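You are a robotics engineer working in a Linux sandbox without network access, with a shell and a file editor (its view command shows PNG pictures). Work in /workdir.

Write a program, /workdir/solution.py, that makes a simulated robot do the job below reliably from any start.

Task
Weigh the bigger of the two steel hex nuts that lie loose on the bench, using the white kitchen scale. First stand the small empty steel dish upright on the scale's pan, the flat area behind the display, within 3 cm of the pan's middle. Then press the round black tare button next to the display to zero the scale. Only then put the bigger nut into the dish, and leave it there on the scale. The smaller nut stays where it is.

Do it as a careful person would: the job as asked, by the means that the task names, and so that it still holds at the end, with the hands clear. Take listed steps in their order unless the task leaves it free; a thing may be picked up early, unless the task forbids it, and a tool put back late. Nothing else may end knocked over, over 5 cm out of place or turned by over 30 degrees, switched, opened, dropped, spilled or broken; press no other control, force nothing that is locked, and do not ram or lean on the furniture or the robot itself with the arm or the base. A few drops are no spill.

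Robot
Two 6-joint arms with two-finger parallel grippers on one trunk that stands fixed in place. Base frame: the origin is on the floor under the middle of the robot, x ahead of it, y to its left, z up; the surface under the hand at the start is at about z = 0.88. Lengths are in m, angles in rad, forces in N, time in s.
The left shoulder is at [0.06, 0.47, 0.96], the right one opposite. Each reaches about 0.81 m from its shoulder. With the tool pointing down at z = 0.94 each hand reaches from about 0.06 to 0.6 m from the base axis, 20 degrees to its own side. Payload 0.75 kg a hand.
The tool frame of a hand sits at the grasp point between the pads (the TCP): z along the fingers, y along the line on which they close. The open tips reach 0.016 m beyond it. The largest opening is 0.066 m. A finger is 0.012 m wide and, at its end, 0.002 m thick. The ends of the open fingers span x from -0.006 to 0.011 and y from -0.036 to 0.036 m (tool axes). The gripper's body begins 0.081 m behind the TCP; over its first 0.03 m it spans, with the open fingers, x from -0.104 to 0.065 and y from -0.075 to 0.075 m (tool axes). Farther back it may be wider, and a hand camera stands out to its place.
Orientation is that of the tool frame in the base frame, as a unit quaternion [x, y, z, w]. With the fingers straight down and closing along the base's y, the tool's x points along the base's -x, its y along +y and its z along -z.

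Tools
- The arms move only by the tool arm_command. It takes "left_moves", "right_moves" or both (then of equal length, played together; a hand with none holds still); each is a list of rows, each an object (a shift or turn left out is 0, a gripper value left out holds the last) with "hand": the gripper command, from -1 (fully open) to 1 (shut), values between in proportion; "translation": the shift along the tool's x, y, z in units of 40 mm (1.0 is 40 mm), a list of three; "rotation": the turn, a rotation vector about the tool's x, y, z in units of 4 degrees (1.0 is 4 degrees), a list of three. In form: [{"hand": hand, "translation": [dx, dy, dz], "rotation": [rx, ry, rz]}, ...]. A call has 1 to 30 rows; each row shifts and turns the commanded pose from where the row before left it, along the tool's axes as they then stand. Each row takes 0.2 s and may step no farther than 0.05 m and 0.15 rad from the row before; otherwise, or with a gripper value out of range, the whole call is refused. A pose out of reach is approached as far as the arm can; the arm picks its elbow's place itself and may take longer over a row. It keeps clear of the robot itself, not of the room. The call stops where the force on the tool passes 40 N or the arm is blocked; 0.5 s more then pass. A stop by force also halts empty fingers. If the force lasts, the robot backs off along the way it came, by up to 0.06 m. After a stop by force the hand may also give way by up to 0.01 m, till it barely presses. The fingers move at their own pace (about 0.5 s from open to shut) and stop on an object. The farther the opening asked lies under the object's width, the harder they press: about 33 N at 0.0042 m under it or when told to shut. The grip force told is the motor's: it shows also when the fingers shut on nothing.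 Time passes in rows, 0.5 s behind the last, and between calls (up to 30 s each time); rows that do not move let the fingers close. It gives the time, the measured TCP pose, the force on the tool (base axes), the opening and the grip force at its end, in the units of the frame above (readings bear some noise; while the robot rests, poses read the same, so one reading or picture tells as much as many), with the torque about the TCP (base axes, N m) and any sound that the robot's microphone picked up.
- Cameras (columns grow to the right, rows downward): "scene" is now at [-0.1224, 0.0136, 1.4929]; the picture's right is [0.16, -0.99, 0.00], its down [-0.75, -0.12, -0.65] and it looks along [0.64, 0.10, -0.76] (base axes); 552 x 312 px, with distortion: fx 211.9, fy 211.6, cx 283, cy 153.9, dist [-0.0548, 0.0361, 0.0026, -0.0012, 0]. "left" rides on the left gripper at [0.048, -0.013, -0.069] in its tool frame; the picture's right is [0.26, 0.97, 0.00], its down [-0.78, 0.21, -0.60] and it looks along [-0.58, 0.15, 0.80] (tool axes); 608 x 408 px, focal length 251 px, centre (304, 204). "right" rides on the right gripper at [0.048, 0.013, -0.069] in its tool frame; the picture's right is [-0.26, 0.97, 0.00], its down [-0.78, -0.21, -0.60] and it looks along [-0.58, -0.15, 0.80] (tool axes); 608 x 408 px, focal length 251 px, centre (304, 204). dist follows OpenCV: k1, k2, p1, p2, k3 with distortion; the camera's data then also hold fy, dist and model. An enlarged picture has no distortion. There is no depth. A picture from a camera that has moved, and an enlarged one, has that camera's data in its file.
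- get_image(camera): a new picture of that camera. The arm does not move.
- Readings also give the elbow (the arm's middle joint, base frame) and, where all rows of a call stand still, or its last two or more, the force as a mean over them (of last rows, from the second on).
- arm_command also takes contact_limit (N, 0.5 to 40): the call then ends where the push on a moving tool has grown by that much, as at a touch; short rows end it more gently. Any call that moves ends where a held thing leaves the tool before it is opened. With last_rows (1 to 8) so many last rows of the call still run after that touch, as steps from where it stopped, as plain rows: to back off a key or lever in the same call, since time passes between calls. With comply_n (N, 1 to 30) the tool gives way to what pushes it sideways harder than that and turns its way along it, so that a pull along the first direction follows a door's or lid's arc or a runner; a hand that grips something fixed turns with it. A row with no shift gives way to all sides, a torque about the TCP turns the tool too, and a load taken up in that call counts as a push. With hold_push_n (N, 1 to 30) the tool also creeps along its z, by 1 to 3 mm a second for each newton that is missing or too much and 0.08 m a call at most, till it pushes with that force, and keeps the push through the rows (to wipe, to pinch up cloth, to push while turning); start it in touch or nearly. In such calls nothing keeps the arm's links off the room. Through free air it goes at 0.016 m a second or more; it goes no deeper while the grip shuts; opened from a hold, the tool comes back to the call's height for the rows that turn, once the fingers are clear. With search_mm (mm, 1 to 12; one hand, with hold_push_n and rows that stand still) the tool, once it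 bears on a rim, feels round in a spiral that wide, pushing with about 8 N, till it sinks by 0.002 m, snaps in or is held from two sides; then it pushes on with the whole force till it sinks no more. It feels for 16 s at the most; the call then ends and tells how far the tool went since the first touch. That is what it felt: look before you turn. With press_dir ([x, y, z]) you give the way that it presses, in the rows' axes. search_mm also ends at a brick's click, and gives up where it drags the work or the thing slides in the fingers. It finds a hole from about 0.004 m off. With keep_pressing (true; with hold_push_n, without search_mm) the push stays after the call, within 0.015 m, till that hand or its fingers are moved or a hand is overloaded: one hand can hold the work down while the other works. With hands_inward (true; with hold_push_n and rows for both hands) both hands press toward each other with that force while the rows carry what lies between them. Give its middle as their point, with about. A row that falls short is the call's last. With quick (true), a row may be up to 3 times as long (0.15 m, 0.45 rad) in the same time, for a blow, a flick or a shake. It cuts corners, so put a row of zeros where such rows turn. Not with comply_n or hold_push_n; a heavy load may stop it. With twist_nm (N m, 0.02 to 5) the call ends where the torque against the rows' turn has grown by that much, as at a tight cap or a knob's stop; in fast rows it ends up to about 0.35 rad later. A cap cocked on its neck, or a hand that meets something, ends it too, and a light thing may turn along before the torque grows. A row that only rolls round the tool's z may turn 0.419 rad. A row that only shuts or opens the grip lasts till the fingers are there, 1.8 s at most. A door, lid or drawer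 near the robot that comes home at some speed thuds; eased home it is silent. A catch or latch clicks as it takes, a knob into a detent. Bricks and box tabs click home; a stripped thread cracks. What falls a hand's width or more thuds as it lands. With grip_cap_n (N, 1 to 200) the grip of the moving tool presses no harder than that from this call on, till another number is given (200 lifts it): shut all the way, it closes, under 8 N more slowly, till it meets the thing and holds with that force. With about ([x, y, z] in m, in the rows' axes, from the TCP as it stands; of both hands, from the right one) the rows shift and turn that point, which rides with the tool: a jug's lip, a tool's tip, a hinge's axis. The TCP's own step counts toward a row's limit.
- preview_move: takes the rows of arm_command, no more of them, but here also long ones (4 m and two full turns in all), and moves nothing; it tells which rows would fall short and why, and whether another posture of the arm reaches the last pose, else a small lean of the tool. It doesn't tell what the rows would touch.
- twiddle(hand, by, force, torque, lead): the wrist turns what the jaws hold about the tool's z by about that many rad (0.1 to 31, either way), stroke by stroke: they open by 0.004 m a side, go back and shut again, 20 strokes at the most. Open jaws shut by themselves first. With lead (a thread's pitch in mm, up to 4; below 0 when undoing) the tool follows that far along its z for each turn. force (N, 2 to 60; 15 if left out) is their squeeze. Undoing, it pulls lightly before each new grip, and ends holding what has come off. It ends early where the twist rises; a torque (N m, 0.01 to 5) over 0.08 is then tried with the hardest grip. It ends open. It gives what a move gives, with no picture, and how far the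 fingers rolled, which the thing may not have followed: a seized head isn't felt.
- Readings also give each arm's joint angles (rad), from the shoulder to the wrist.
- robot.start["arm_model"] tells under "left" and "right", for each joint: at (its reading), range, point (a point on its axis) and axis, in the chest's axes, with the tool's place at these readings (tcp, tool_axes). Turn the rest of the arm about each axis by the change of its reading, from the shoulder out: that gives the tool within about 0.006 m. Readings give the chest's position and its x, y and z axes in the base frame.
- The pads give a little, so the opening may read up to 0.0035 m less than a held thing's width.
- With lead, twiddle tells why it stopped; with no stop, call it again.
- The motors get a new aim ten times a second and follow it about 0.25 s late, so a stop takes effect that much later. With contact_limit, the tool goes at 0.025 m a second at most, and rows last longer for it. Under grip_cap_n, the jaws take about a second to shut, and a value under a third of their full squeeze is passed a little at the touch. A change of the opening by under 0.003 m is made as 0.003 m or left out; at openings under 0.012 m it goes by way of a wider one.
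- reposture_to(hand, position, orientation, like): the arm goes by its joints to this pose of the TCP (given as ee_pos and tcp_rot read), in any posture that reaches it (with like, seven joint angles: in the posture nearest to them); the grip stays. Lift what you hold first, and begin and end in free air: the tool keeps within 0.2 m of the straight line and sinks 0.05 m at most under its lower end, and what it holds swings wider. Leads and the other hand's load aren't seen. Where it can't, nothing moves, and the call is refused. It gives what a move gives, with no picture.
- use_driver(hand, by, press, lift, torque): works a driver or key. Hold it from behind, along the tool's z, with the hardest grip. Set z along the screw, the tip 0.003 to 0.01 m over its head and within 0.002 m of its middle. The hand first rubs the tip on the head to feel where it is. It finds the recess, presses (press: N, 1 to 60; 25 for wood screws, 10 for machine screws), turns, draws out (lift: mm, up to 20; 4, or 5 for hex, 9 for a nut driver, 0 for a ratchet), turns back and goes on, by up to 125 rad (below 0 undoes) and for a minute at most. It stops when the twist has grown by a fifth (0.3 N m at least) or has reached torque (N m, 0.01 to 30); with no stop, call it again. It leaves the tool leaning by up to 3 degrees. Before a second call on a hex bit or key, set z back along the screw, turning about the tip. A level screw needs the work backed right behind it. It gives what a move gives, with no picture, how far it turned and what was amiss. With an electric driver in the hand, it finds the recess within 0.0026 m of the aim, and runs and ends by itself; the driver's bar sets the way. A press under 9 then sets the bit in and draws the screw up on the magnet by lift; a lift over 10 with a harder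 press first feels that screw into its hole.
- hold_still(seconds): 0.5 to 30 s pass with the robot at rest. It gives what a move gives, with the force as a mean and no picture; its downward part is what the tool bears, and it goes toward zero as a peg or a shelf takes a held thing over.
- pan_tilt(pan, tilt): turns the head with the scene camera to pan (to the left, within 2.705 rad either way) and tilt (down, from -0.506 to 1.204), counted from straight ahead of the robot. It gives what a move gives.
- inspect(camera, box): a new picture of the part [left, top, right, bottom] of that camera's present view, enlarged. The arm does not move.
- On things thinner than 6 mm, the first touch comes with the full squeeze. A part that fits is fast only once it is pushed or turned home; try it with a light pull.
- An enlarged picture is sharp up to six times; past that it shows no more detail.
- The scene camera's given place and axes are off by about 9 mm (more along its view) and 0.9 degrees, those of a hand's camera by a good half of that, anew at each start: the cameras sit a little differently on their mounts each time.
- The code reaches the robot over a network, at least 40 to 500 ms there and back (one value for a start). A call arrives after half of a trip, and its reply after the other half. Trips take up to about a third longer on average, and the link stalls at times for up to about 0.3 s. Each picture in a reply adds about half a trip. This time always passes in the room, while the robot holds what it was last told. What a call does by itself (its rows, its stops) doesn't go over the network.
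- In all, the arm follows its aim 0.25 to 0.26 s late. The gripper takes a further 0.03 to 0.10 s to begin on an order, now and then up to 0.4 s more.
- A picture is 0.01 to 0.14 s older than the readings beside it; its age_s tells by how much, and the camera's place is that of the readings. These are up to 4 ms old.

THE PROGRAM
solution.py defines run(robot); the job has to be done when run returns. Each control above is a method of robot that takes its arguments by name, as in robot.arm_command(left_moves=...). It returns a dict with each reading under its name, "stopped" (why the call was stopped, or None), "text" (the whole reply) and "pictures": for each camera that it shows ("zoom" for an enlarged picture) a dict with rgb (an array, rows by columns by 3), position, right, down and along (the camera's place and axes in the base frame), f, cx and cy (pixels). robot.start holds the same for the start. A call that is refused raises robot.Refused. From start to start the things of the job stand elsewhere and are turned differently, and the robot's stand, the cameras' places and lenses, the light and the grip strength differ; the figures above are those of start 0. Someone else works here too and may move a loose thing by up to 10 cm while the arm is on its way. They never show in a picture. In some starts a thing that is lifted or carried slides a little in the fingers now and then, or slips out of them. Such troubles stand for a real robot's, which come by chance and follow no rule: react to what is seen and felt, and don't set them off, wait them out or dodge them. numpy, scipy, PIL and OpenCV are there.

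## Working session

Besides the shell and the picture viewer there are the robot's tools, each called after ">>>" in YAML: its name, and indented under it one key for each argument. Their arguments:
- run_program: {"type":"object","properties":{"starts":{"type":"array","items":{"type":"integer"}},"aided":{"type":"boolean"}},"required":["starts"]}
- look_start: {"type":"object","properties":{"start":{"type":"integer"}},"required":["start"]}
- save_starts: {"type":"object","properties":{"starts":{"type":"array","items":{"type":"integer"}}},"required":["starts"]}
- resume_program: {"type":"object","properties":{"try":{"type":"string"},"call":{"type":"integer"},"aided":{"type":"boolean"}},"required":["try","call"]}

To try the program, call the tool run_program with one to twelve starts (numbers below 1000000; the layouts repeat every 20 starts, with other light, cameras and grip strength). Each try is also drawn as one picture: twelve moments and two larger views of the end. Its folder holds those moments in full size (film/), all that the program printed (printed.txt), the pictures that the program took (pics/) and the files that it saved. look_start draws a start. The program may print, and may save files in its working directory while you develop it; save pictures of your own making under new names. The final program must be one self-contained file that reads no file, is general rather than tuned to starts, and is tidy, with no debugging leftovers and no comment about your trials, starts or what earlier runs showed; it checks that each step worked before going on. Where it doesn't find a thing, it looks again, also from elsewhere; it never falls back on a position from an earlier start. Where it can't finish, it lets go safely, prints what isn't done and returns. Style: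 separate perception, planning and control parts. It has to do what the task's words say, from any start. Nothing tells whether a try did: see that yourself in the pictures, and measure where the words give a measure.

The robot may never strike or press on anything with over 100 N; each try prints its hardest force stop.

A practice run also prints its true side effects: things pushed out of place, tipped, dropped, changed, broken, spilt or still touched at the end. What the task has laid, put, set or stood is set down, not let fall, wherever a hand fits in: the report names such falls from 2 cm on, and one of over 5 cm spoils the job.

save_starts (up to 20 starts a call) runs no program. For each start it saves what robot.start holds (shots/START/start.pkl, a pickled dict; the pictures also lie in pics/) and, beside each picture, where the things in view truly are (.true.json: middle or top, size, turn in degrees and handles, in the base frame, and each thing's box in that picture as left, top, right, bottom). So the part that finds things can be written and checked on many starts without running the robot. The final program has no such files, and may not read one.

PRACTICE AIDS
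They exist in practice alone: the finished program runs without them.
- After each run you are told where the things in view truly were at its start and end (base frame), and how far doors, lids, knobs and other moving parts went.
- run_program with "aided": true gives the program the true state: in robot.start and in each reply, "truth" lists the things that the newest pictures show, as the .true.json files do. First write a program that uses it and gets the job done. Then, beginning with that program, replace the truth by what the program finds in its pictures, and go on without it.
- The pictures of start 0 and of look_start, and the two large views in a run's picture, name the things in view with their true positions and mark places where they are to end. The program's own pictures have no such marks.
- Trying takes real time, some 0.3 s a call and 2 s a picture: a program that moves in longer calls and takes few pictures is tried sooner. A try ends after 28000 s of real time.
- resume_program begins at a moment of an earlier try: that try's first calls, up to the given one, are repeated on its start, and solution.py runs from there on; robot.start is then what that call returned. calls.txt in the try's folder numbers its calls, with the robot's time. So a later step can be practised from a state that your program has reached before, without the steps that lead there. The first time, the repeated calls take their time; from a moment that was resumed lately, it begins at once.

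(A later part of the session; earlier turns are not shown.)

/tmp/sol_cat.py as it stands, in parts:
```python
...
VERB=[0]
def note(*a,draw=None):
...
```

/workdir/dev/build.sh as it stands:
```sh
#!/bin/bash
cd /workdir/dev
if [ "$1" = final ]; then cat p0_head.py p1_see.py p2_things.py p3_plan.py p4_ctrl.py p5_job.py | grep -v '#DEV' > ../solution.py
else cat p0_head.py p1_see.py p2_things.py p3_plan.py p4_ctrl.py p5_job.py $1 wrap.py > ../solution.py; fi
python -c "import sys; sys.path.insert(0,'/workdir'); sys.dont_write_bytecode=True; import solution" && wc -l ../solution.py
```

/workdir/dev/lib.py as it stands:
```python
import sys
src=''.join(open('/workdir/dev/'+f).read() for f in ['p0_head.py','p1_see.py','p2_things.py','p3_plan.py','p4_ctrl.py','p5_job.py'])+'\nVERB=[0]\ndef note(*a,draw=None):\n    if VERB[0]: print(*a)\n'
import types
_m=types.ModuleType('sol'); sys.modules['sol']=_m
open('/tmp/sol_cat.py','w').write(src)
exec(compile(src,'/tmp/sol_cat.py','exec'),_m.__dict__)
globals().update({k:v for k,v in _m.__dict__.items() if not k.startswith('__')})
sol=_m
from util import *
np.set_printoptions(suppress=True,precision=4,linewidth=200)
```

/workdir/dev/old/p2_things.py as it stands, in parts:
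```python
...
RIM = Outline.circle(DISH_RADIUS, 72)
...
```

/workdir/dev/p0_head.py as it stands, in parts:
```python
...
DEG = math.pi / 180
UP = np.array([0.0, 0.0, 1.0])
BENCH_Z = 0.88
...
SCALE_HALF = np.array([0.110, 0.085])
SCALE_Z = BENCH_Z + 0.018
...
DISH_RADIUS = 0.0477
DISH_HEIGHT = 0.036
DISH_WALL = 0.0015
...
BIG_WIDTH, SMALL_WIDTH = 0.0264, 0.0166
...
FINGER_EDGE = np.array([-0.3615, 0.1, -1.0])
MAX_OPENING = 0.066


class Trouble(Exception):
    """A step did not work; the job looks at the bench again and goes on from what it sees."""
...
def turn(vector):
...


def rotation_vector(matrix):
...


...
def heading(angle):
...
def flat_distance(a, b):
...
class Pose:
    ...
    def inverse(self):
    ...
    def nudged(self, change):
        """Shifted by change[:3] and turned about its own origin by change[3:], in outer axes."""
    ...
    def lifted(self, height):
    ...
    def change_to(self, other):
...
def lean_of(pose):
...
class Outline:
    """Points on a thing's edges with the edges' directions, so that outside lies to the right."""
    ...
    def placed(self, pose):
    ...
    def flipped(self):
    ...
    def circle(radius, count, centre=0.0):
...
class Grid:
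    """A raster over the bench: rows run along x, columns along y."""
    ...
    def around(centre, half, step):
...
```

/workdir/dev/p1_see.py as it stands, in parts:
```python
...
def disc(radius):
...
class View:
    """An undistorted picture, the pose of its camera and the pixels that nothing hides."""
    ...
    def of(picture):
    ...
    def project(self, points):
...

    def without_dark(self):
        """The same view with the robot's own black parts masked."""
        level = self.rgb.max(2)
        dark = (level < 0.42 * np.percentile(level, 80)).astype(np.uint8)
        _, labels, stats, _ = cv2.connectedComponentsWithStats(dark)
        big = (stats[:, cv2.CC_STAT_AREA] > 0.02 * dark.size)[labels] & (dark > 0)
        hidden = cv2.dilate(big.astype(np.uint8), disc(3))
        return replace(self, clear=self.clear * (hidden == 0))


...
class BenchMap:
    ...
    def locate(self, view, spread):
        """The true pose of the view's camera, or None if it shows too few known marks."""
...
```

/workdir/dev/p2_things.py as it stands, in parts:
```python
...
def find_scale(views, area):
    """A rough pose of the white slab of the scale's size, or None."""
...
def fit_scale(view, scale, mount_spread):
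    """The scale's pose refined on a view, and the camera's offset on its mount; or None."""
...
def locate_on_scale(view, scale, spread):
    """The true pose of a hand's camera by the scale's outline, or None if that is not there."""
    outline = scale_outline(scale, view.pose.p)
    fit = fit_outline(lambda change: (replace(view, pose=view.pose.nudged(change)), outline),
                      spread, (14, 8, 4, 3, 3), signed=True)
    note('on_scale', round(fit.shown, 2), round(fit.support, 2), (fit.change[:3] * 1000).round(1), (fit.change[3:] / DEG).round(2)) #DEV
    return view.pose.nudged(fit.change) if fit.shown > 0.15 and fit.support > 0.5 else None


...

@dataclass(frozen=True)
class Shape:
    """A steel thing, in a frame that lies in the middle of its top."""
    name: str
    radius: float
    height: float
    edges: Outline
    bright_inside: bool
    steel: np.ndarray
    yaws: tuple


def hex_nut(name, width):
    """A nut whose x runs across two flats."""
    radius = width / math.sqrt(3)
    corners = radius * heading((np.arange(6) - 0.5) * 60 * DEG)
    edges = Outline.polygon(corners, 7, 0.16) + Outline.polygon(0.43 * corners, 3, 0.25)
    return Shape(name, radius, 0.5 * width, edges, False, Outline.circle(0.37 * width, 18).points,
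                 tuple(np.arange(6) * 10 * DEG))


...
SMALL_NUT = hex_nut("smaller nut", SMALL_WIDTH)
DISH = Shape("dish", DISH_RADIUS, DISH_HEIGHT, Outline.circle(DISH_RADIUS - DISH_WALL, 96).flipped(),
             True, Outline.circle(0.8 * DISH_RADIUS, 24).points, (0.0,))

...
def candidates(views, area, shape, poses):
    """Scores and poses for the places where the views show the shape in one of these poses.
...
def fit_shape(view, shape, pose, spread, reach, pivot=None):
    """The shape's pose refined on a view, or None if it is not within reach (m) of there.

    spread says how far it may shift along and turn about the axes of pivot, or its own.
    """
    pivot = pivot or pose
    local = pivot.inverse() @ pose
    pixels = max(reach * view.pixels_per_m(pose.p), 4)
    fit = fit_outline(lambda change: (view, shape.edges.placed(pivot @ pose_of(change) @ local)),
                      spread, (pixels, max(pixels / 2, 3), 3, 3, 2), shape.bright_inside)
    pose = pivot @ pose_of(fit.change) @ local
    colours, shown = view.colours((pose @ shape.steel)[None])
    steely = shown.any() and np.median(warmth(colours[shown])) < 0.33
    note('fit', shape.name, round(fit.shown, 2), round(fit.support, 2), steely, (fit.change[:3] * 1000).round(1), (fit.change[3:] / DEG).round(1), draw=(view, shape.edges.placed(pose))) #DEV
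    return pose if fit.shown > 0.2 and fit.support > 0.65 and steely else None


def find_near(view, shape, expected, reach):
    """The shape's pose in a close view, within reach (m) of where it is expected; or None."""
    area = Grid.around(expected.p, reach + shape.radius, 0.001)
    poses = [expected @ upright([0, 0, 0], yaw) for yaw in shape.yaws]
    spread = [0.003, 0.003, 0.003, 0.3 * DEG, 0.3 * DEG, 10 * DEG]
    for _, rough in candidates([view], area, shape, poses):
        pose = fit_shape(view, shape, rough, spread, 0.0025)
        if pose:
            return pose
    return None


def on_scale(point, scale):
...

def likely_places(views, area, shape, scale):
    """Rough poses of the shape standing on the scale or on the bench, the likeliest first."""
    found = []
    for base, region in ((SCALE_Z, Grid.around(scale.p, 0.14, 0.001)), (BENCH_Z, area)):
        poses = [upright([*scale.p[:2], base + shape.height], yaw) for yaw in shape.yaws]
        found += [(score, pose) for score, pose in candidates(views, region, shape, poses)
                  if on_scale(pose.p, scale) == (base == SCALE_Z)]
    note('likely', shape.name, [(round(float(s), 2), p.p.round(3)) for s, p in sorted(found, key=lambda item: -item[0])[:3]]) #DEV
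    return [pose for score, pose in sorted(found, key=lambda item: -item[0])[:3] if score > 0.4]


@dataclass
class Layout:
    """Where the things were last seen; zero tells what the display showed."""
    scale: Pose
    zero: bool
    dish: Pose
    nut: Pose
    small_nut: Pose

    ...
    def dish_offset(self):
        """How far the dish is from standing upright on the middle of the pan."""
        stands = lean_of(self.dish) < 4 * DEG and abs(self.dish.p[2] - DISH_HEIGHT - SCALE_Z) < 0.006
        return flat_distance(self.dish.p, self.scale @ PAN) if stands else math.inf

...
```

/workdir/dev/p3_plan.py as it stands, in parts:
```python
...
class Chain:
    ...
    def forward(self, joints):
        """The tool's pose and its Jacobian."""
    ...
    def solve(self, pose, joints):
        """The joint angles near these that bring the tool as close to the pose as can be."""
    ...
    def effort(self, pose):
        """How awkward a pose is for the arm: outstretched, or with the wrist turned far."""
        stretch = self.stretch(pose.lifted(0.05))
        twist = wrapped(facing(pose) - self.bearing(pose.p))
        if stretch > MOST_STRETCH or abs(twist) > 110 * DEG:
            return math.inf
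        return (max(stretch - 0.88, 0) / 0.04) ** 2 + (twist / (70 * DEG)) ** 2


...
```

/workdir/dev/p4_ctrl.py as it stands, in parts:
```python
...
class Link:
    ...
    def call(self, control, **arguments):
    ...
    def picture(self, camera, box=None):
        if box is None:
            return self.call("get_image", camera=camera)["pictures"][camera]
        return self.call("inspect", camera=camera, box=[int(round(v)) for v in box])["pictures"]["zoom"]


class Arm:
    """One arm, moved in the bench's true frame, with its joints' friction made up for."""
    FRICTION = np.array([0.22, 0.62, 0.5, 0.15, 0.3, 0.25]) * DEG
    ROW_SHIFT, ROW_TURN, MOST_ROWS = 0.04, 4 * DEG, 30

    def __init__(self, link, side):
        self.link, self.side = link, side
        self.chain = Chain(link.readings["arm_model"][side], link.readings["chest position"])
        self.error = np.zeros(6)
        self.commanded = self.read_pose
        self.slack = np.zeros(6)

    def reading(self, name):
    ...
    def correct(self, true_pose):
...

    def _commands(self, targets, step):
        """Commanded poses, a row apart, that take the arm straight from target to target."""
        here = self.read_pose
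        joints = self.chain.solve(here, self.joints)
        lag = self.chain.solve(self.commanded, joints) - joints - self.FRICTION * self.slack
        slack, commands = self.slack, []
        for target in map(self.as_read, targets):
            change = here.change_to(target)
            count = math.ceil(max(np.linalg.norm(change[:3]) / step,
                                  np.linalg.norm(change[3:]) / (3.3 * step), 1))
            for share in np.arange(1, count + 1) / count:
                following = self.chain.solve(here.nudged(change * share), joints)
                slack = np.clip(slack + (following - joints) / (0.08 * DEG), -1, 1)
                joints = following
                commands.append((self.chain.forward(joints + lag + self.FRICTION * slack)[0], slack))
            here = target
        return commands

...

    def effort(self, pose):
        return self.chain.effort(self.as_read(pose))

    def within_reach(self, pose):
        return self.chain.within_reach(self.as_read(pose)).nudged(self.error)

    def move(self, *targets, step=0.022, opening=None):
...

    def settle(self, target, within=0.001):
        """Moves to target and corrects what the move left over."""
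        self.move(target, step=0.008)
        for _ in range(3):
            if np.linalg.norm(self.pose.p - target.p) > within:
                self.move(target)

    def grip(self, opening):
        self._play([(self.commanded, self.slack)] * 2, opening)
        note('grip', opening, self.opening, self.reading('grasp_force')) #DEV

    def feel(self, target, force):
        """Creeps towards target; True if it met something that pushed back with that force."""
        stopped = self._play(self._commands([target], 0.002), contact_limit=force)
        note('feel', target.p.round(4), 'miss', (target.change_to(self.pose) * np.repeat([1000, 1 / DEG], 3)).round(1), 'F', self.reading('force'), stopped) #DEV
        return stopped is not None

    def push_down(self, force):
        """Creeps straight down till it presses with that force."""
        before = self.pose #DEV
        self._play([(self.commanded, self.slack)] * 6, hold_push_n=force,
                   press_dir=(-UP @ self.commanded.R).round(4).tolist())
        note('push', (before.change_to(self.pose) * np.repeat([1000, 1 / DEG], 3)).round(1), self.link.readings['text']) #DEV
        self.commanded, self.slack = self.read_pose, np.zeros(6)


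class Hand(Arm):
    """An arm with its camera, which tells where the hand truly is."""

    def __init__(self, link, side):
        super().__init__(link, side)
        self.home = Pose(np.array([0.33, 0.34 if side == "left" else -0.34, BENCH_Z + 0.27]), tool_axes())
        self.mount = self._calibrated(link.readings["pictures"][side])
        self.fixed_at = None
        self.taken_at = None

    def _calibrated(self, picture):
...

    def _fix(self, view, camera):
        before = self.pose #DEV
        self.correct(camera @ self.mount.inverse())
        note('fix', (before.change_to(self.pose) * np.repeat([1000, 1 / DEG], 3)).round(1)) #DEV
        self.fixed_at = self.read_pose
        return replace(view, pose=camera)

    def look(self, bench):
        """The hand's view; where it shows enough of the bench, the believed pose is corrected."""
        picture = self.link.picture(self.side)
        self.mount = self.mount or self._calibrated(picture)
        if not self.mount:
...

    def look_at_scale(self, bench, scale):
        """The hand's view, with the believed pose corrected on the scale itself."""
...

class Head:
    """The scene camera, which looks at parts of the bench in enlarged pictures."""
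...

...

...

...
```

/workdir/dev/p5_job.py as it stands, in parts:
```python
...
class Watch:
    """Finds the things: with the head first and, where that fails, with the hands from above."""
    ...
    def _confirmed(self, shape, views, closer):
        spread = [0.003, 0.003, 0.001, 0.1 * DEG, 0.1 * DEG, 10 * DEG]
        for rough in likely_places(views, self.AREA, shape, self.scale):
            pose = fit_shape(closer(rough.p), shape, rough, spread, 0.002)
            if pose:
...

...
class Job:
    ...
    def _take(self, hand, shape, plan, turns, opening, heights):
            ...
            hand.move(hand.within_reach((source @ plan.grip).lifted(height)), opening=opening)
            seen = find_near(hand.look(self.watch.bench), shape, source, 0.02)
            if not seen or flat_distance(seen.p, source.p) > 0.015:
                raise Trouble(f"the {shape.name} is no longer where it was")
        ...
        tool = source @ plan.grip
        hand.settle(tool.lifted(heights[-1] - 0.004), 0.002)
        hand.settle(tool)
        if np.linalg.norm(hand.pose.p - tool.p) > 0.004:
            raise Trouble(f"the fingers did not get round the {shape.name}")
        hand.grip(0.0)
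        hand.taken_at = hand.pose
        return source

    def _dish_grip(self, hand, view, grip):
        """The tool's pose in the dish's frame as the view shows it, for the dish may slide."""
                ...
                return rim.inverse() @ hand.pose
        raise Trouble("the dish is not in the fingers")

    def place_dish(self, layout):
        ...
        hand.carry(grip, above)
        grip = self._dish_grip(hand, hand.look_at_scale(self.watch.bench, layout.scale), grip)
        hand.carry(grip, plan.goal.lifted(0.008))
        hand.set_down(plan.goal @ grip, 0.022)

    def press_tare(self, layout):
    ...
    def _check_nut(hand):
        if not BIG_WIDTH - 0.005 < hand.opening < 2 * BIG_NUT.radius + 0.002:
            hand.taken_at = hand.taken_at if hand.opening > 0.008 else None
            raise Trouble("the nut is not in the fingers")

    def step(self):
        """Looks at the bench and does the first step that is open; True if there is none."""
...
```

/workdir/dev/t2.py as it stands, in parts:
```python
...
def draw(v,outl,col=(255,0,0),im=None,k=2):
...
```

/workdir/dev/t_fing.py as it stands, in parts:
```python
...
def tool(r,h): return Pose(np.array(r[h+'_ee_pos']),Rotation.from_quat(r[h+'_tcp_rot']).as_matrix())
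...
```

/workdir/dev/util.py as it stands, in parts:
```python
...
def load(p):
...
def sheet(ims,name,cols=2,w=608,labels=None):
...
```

```bash
cd /workdir/dev; python - <<'E'
import re
def sub(f,*pairs):
    s=open(f).read()
    for a,b in zip(pairs[::2],pairs[1::2]):
        assert s.count(a)==1,(f,a,s.count(a))
        s=s.replace(a,b)
    open(f,'w').write(s)
open('ed.py','w').write('''def sub(f,*pairs):
    s=open(f).read()
    for a,b in zip(pairs[::2],pairs[1::2]):
        assert s.count(a)==1,(f,a,s.count(a))
        s=s.replace(a,b)
    open(f,'w').write(s)
def between(f,a,b,new):
    s=open(f).read(); i=s.index(a); j=s.index(b,i) if b else len(s)
    open(f,'w').write(s[:i]+new+s[j:])
''')
from ed import between
sub('p1_see.py','''    def without_dark(self):''','''    def without(self, points):
        """The same view with what lies behind the hull of these points masked."""
        hull = cv2.convexHull(np.clip(self.project(points), -1e4, 1e4).astype(np.int32))
        hidden = cv2.fillConvexPoly(np.zeros(self.clear.shape, np.uint8), hull, 1)
        return replace(self, clear=self.clear * (cv2.dilate(hidden, disc(4)) == 0))

    def without_dark(self):''')
sub('p2_things.py','''    """A nut whose x runs across two flats."""''','''    """A nut whose y runs across two flats."""''',
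'heading((np.arange(6) - 0.5) * 60 * DEG)','heading(np.arange(6) * 60 * DEG)',
'''    """The true pose of a hand's camera by the scale's outline, or None if that is not there."""''',
'''    """The true pose of a hand's camera by the scale's outline, or None if too little is in view."""''',
'''    return view.pose.nudged(fit.change) if fit.shown > 0.15 and fit.support > 0.5 else None''',
'''    if fit.shown < 0.12:
        return None
    if fit.support < 0.45:
        raise Trouble("the scale is no longer where it was")
    return view.pose.nudged(fit.change)''',
'''DISH = Shape("dish", DISH_RADIUS, DISH_HEIGHT, Outline.circle(DISH_RADIUS - DISH_WALL, 96).flipped(),
             True, Outline.circle(0.8 * DISH_RADIUS, 24).points, (0.0,))''',
'''RIM = Outline.circle(DISH_RADIUS, 72) + Outline.circle(DISH_RADIUS - DISH_WALL, 72).flipped()
DISH = Shape("dish", DISH_RADIUS, DISH_HEIGHT, RIM, True,
             Outline.circle(0.8 * DISH_RADIUS, 24).points, (0.0,))''',
'''    yaws: tuple

''','''    yaws: tuple

    def hull(self, pose):
        ring = Outline.circle(self.radius, 16).points
        return pose @ np.vstack([ring, ring - self.height * UP])

''',
'''    return pose if fit.shown > 0.2 and fit.support > 0.65 and steely else None''',
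'''    enough = 0.42 if shape is DISH else 0.65
    return pose if fit.shown > 0.2 and fit.support > enough and steely else None''',
'''    spread = [0.003, 0.003, 0.003, 0.3 * DEG, 0.3 * DEG, 10 * DEG]
    for _, rough in candidates([view], area, shape, poses):
        pose = fit_shape(view, shape, rough, spread, 0.0025)
''','''    for _, rough in candidates([view], area, shape, poses):
        pose = refine(view, shape, rough, 0.003)
''',
'''def find_near(view''','''def refine(view, shape, rough, height_doubt):
    """A rough pose refined; a thing that leans may be higher, lower or lean otherwise."""
    if lean_of(rough) > UPRIGHT:
        return fit_shape(view, shape, rough, [0.005, 0.005, 0.006, 5 * DEG, 5 * DEG, 10 * DEG], 0.004)
    return fit_shape(view, shape, rough, [0.003, 0.003, height_doubt, 0.3 * DEG, 0.3 * DEG, 10 * DEG], 0.0025)


def find_near(view''',
'''lean_of(self.dish) < 4 * DEG''','''lean_of(self.dish) < UPRIGHT''',
'''@dataclass(frozen=True)
class Shape:''','''UPRIGHT = 4 * DEG


@dataclass(frozen=True)
class Shape:''')
between('p2_things.py','def likely_places','@dataclass\nclass Layout','''def likely_places(views, area, shape, scale):
    """Rough poses of the shape on the scale, on the bench or across the scale's edge, best first."""
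    def search(region, base, leans):
        poses = [Pose(np.r_[scale.p[:2], base + shape.height], turn(lean) @ turn(UP * yaw))
                 for lean in leans for yaw in shape.yaws]
        return candidates(views, region, shape, poses)

    level, round_scale = [np.zeros(3)], Grid.around(scale.p, SCALE_HALF[0] + 2.2 * shape.radius, 0.001)
    found = [place for place in search(round_scale, SCALE_Z, level) if on_scale(place[1].p, scale)]
    found += [place for place in search(area, BENCH_Z, level) if not on_scale(place[1].p, scale)]
    if shape is DISH:
        leans = [lean * DEG * heading(way * 30 * DEG) for lean in (13, 19, 25) for way in range(12)]
        found += [(score - 0.1, pose) for score, pose in search(round_scale, BENCH_Z + 0.01, leans)]
    found.sort(key=lambda place: -place[0])
    note('likely', shape.name, [(round(float(s), 2), p.p.round(3)) for s, p in found[:3]]) #DEV
    return [pose for score, pose in found[:3] if score > 0.4]


''')
sub('p3_plan.py','''    def within_reach(self, pose):''','''    def outreach(self, pose):
        return flat_distance(pose @ self.wrist, self.shoulder)

    def within_reach(self, pose):''','max(stretch - 0.88, 0) / 0.04','max(stretch - 0.9, 0) / 0.035')
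between('p4_ctrl.py','    FRICTION =','    ROW_SHIFT','''    # How far each joint trails its command by friction, and how that and its sag under the
    # arm's weight grow for each metre that the wrist is out from the shoulder.
    FRICTION = np.array([0.14, 0.42, 0.48, 0.15, 0.27, 0.13]) * DEG
    FRICTION_GROWTH = np.array([0, 1.4, 0, 0, 0, 0]) * DEG
    SAG_GROWTH = np.array([0, -2.9, 1.0, 0, 0, 0]) * DEG
''')
between('p4_ctrl.py','    def _commands','    def effort','''    def _lead(self, pose, slack):
        """How far the joints' commands must be ahead; slack tells which way each joint last went."""
        out = self.chain.outreach(pose)
        return out * self.SAG_GROWTH + slack * (self.FRICTION + out * self.FRICTION_GROWTH)

    def _commands(self, targets, step):
        """Commanded poses, a row apart, that take the arm straight from target to target."""
        here = self.read_pose
        joints = self.chain.solve(here, self.joints)
        lag = self.chain.solve(self.commanded, joints) - joints - self._lead(here, self.slack)
        slack, commands = self.slack, []
        for target in map(self.as_read, targets):
            change = here.change_to(target)
            count = math.ceil(max(np.linalg.norm(change[:3]) / step,
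                                  np.linalg.norm(change[3:]) / (3.3 * step), 1))
            for share in np.arange(1, count + 1) / count:
                pose = here.nudged(change * share)
                following = self.chain.solve(pose, joints)
                slack = np.clip(slack + (following - joints) / (0.08 * DEG), -1, 1)
                joints = following
                commands.append((self.chain.forward(joints + lag + self._lead(pose, slack))[0], slack))
            here = target
        return commands

    def _play(self, commands, opening=None, **options):
        """Sends commanded poses as rows; returns why the robot stopped, or None."""
        for first in range(0, len(commands), self.MOST_ROWS):
            rows = []
            for pose, self.slack in commands[first:first + self.MOST_ROWS]:
                step, self.commanded = self.commanded.inverse() @ pose, pose
                rows.append({"translation": (step.p / self.ROW_SHIFT).round(5).tolist(),
                             "rotation": (rotation_vector(step.R) / self.ROW_TURN).round(5).tolist()})
            if opening is not None:
                rows[0]["hand"] = float(np.clip(1 - 2 * opening / MAX_OPENING, -1, 1))
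            reply = self.link.call("arm_command", **{f"{self.side}_moves": rows}, **options)
            stopped = reply["stopped"] or next((key for key in reply if "out of reach" in key), None)
            if stopped or options:
                self.commanded = self.read_pose
                return stopped
        return None

''')
between('p4_ctrl.py','    def settle','    def grip','''    def settle(self, *targets):
        """Moves slowly, and corrects what the move left over."""
        self.move(*targets, step=0.008)
        for _ in range(2):
            if np.linalg.norm(self.pose.p - targets[-1].p) > 0.0015:
                self.move(targets[-1])

''')
between('p4_ctrl.py','    def feel','class Hand','''    def push_down(self, force):
        """Creeps straight down till it presses with that force."""
        before = self.pose #DEV
        stopped = self._play([(self.commanded, self.slack)] * 8, hold_push_n=force,
                             press_dir=(-UP @ self.commanded.R).round(4).tolist())
        note('push', force, (before.change_to(self.pose) * np.repeat([1000, 1 / DEG], 3)).round(1), self.pose.p.round(4), 'F', self.reading('force'), stopped) #DEV
        return stopped


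''')
between('p4_ctrl.py','    def look(self','class Head','''    def look(self, bench, scale=None, hidden=None):
        """The hand's view; the bench's marks and the scale in it correct the believed pose.

        hidden(), if given, tells points on a thing that is in the way.
        """
        picture = self.link.picture(self.side)
        self.mount = self.mount or self._calibrated(picture)
        if not self.mount:
            raise Trouble(f"the {self.side} camera does not show the fingertips")
        view = replace(View.of(picture), pose=self.pose @ self.mount).without_dark()
        free = view if hidden is None else view.without(hidden)
        self._fix(bench.locate(free, self.doubt))
        if scale:
            self._fix(locate_on_scale(replace(free, pose=self.pose @ self.mount), scale, self.doubt))
        return replace(view, pose=self.pose @ self.mount)

    def take(self):
        self.grip(0.0)
        self.trail = [self.pose]

    def carry(self, grip, *places):
        """Takes the held thing in straight lines through these poses of it."""
        here, targets = self.pose @ grip.inverse(), []
        for place in places:
            change = here.change_to(place)
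            count = math.ceil(np.linalg.norm(change[3:]) / (20 * DEG))
            targets += [here.nudged(change * k / count) @ grip for k in range(1, count)]
            targets.append(place @ grip)
            here = place
        self.move(*targets, step=0.015)
        self.trail += targets

    def set_down(self):
        """Lowers the held thing the last millimetres till it rests, and lets go."""
        self.push_down(1.5)
        self.grip(self.opening + (0.008 if self.opening > 0.015 else 0.018))
        note('released', self.pose.p.round(4)) #DEV
        self.trail = []

    def withdraw(self):
        """Puts back what the hand still holds, the way it came; then rises and goes home."""
        if self.trail and self.opening > EMPTY:
            self.move(*self.trail[:0:-1], self.trail[0].lifted(0.006), step=0.012)
            self.set_down()
        self.trail = []
        if self.pose.p[2] < BENCH_Z + 0.1:
            self.move(self.within_reach(self.pose.lifted(0.055)), step=0.012)
        if np.linalg.norm(self.pose.p - self.home.p) > 0.03:
            self.move(self.home, step=0.03, opening=MAX_OPENING)


''')
sub('p4_ctrl.py','self.taken_at = None','self.trail = []',
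'''    def _fix(self, view, camera):
        before = self.pose #DEV
        self.correct(camera @ self.mount.inverse())
        note('fix', (before.change_to(self.pose) * np.repeat([1000, 1 / DEG], 3)).round(1)) #DEV
        self.fixed_at = self.read_pose
        return replace(view, pose=camera)
''','''    def _fix(self, camera):
        if camera:
            before = self.pose #DEV
            self.correct(camera @ self.mount.inverse())
            note('fix', (before.change_to(self.pose) * np.repeat([1000, 1 / DEG], 3)).round(1)) #DEV
            self.fixed_at = self.read_pose
''','hidden(), if given, tells points','hidden, if given, are points')
sub('p0_head.py','MAX_OPENING = 0.066\n','MAX_OPENING = 0.066\nEMPTY = 0.0006\n')
sub('p5_job.py','''        spread = [0.003, 0.003, 0.001, 0.1 * DEG, 0.1 * DEG, 10 * DEG]
''','','fit_shape(closer(rough.p), shape, rough, spread, 0.002)','refine(closer(rough.p), shape, rough, 0.001)',
'''        hand.settle(tool.lifted(heights[-1] - 0.004), 0.002)
        hand.settle(tool)
''','''        hand.settle(tool.lifted(heights[-1] - 0.008), tool)
''','''        hand.grip(0.0)
        hand.taken_at = hand.pose
''','''        hand.take()
''','''        raise Trouble("the dish is not in the fingers")
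''','''        if hand.opening < EMPTY:
            raise Trouble("the dish is not in the fingers")
        return grip
''','''        grip = self._dish_grip(hand, hand.look_at_scale(self.watch.bench, layout.scale), grip)
        hand.carry(grip, plan.goal.lifted(0.008))
        hand.set_down(plan.goal @ grip, 0.022)
''','''        view = hand.look(self.watch.bench, layout.scale, DISH.hull(hand.pose @ grip.inverse()))
        grip = self._dish_grip(hand, view, grip)
        hand.carry(grip, plan.goal.lifted(0.006))
        note('expect', (plan.goal @ grip).p.round(4)) #DEV
        hand.set_down()
''','''            hand.look_at_scale(self.watch.bench, layout.scale)
        hand.settle(tool.lifted(0.003))
''','''            hand.look(self.watch.bench, layout.scale, DISH.hull(layout.dish))
        hand.settle(tool.lifted(0.015), tool.lifted(0.004))
        note('expect', tool.p.round(4)) #DEV
''','''        hand.look(self.watch.bench)
        hand.carry(plan.grip, gate''','''        hand.look(self.watch.bench, layout.scale, DISH.hull(layout.dish))
        hand.carry(plan.grip, gate''','''goal.lifted(0.008))
        hand.set_down(goal @ plan.grip, BIG_WIDTH + 0.008)''','''goal.lifted(0.006))
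        note('expect', (goal @ plan.grip).p.round(4)) #DEV
        hand.set_down()''','''            hand.taken_at = hand.taken_at if hand.opening > 0.008 else None
''','')
E
./build.sh; cat > t11.py <<'E'
from lib import *
from t2 import draw
VERB[0]=1
L=load('../runs/011_start0')
class FL:
    def __init__(s,n): s.n=n
raw=[View.of(L[n][1]['pictures']['zoom']) for n in(8,5,6,7)]
sc,m=fit_scale(raw[0],find_scale(raw[1:],Watch.AREA),Watch.MOUNT_DOUBT)
V=[replace(v,pose=v.pose@m) for v in [View.of(L[n][1]['pictures']['zoom']) for n in(256,253,254,255)]]
import time;t=time.time()
P=likely_places(V,Watch.AREA,DISH,sc); print(time.time()-t)
v=View.of(L[258][1]['pictures']['zoom']); v=replace(v,pose=v.pose@m)
p=refine(v,DISH,P[0],.001); print(p.p,lean_of(p)/DEG,lean_of(P[0])/DEG, p@np.array([0,0,-.018]))
sheet([draw(v,DISH.edges.placed(p))],'a',1,900)
E
python t11.py
```

```text
1356 ../solution.py
fit_scale 1.0 1.0
likely dish [(0.68, array([0.42 , 0.126, 0.926])), (0.66, array([0.406, 0.121, 0.926])), (0.45, array([0.398, 0.121, 0.916]))]
0.41910386085510254
fit dish 0.97 0.88 True [-2.2 -0.2  1. ] [ 1.5  0.1 -1.2]
[0.418  0.1257 0.927 ] 17.48224295388478 18.999999999999993 [0.418  0.1203 0.9098]
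```

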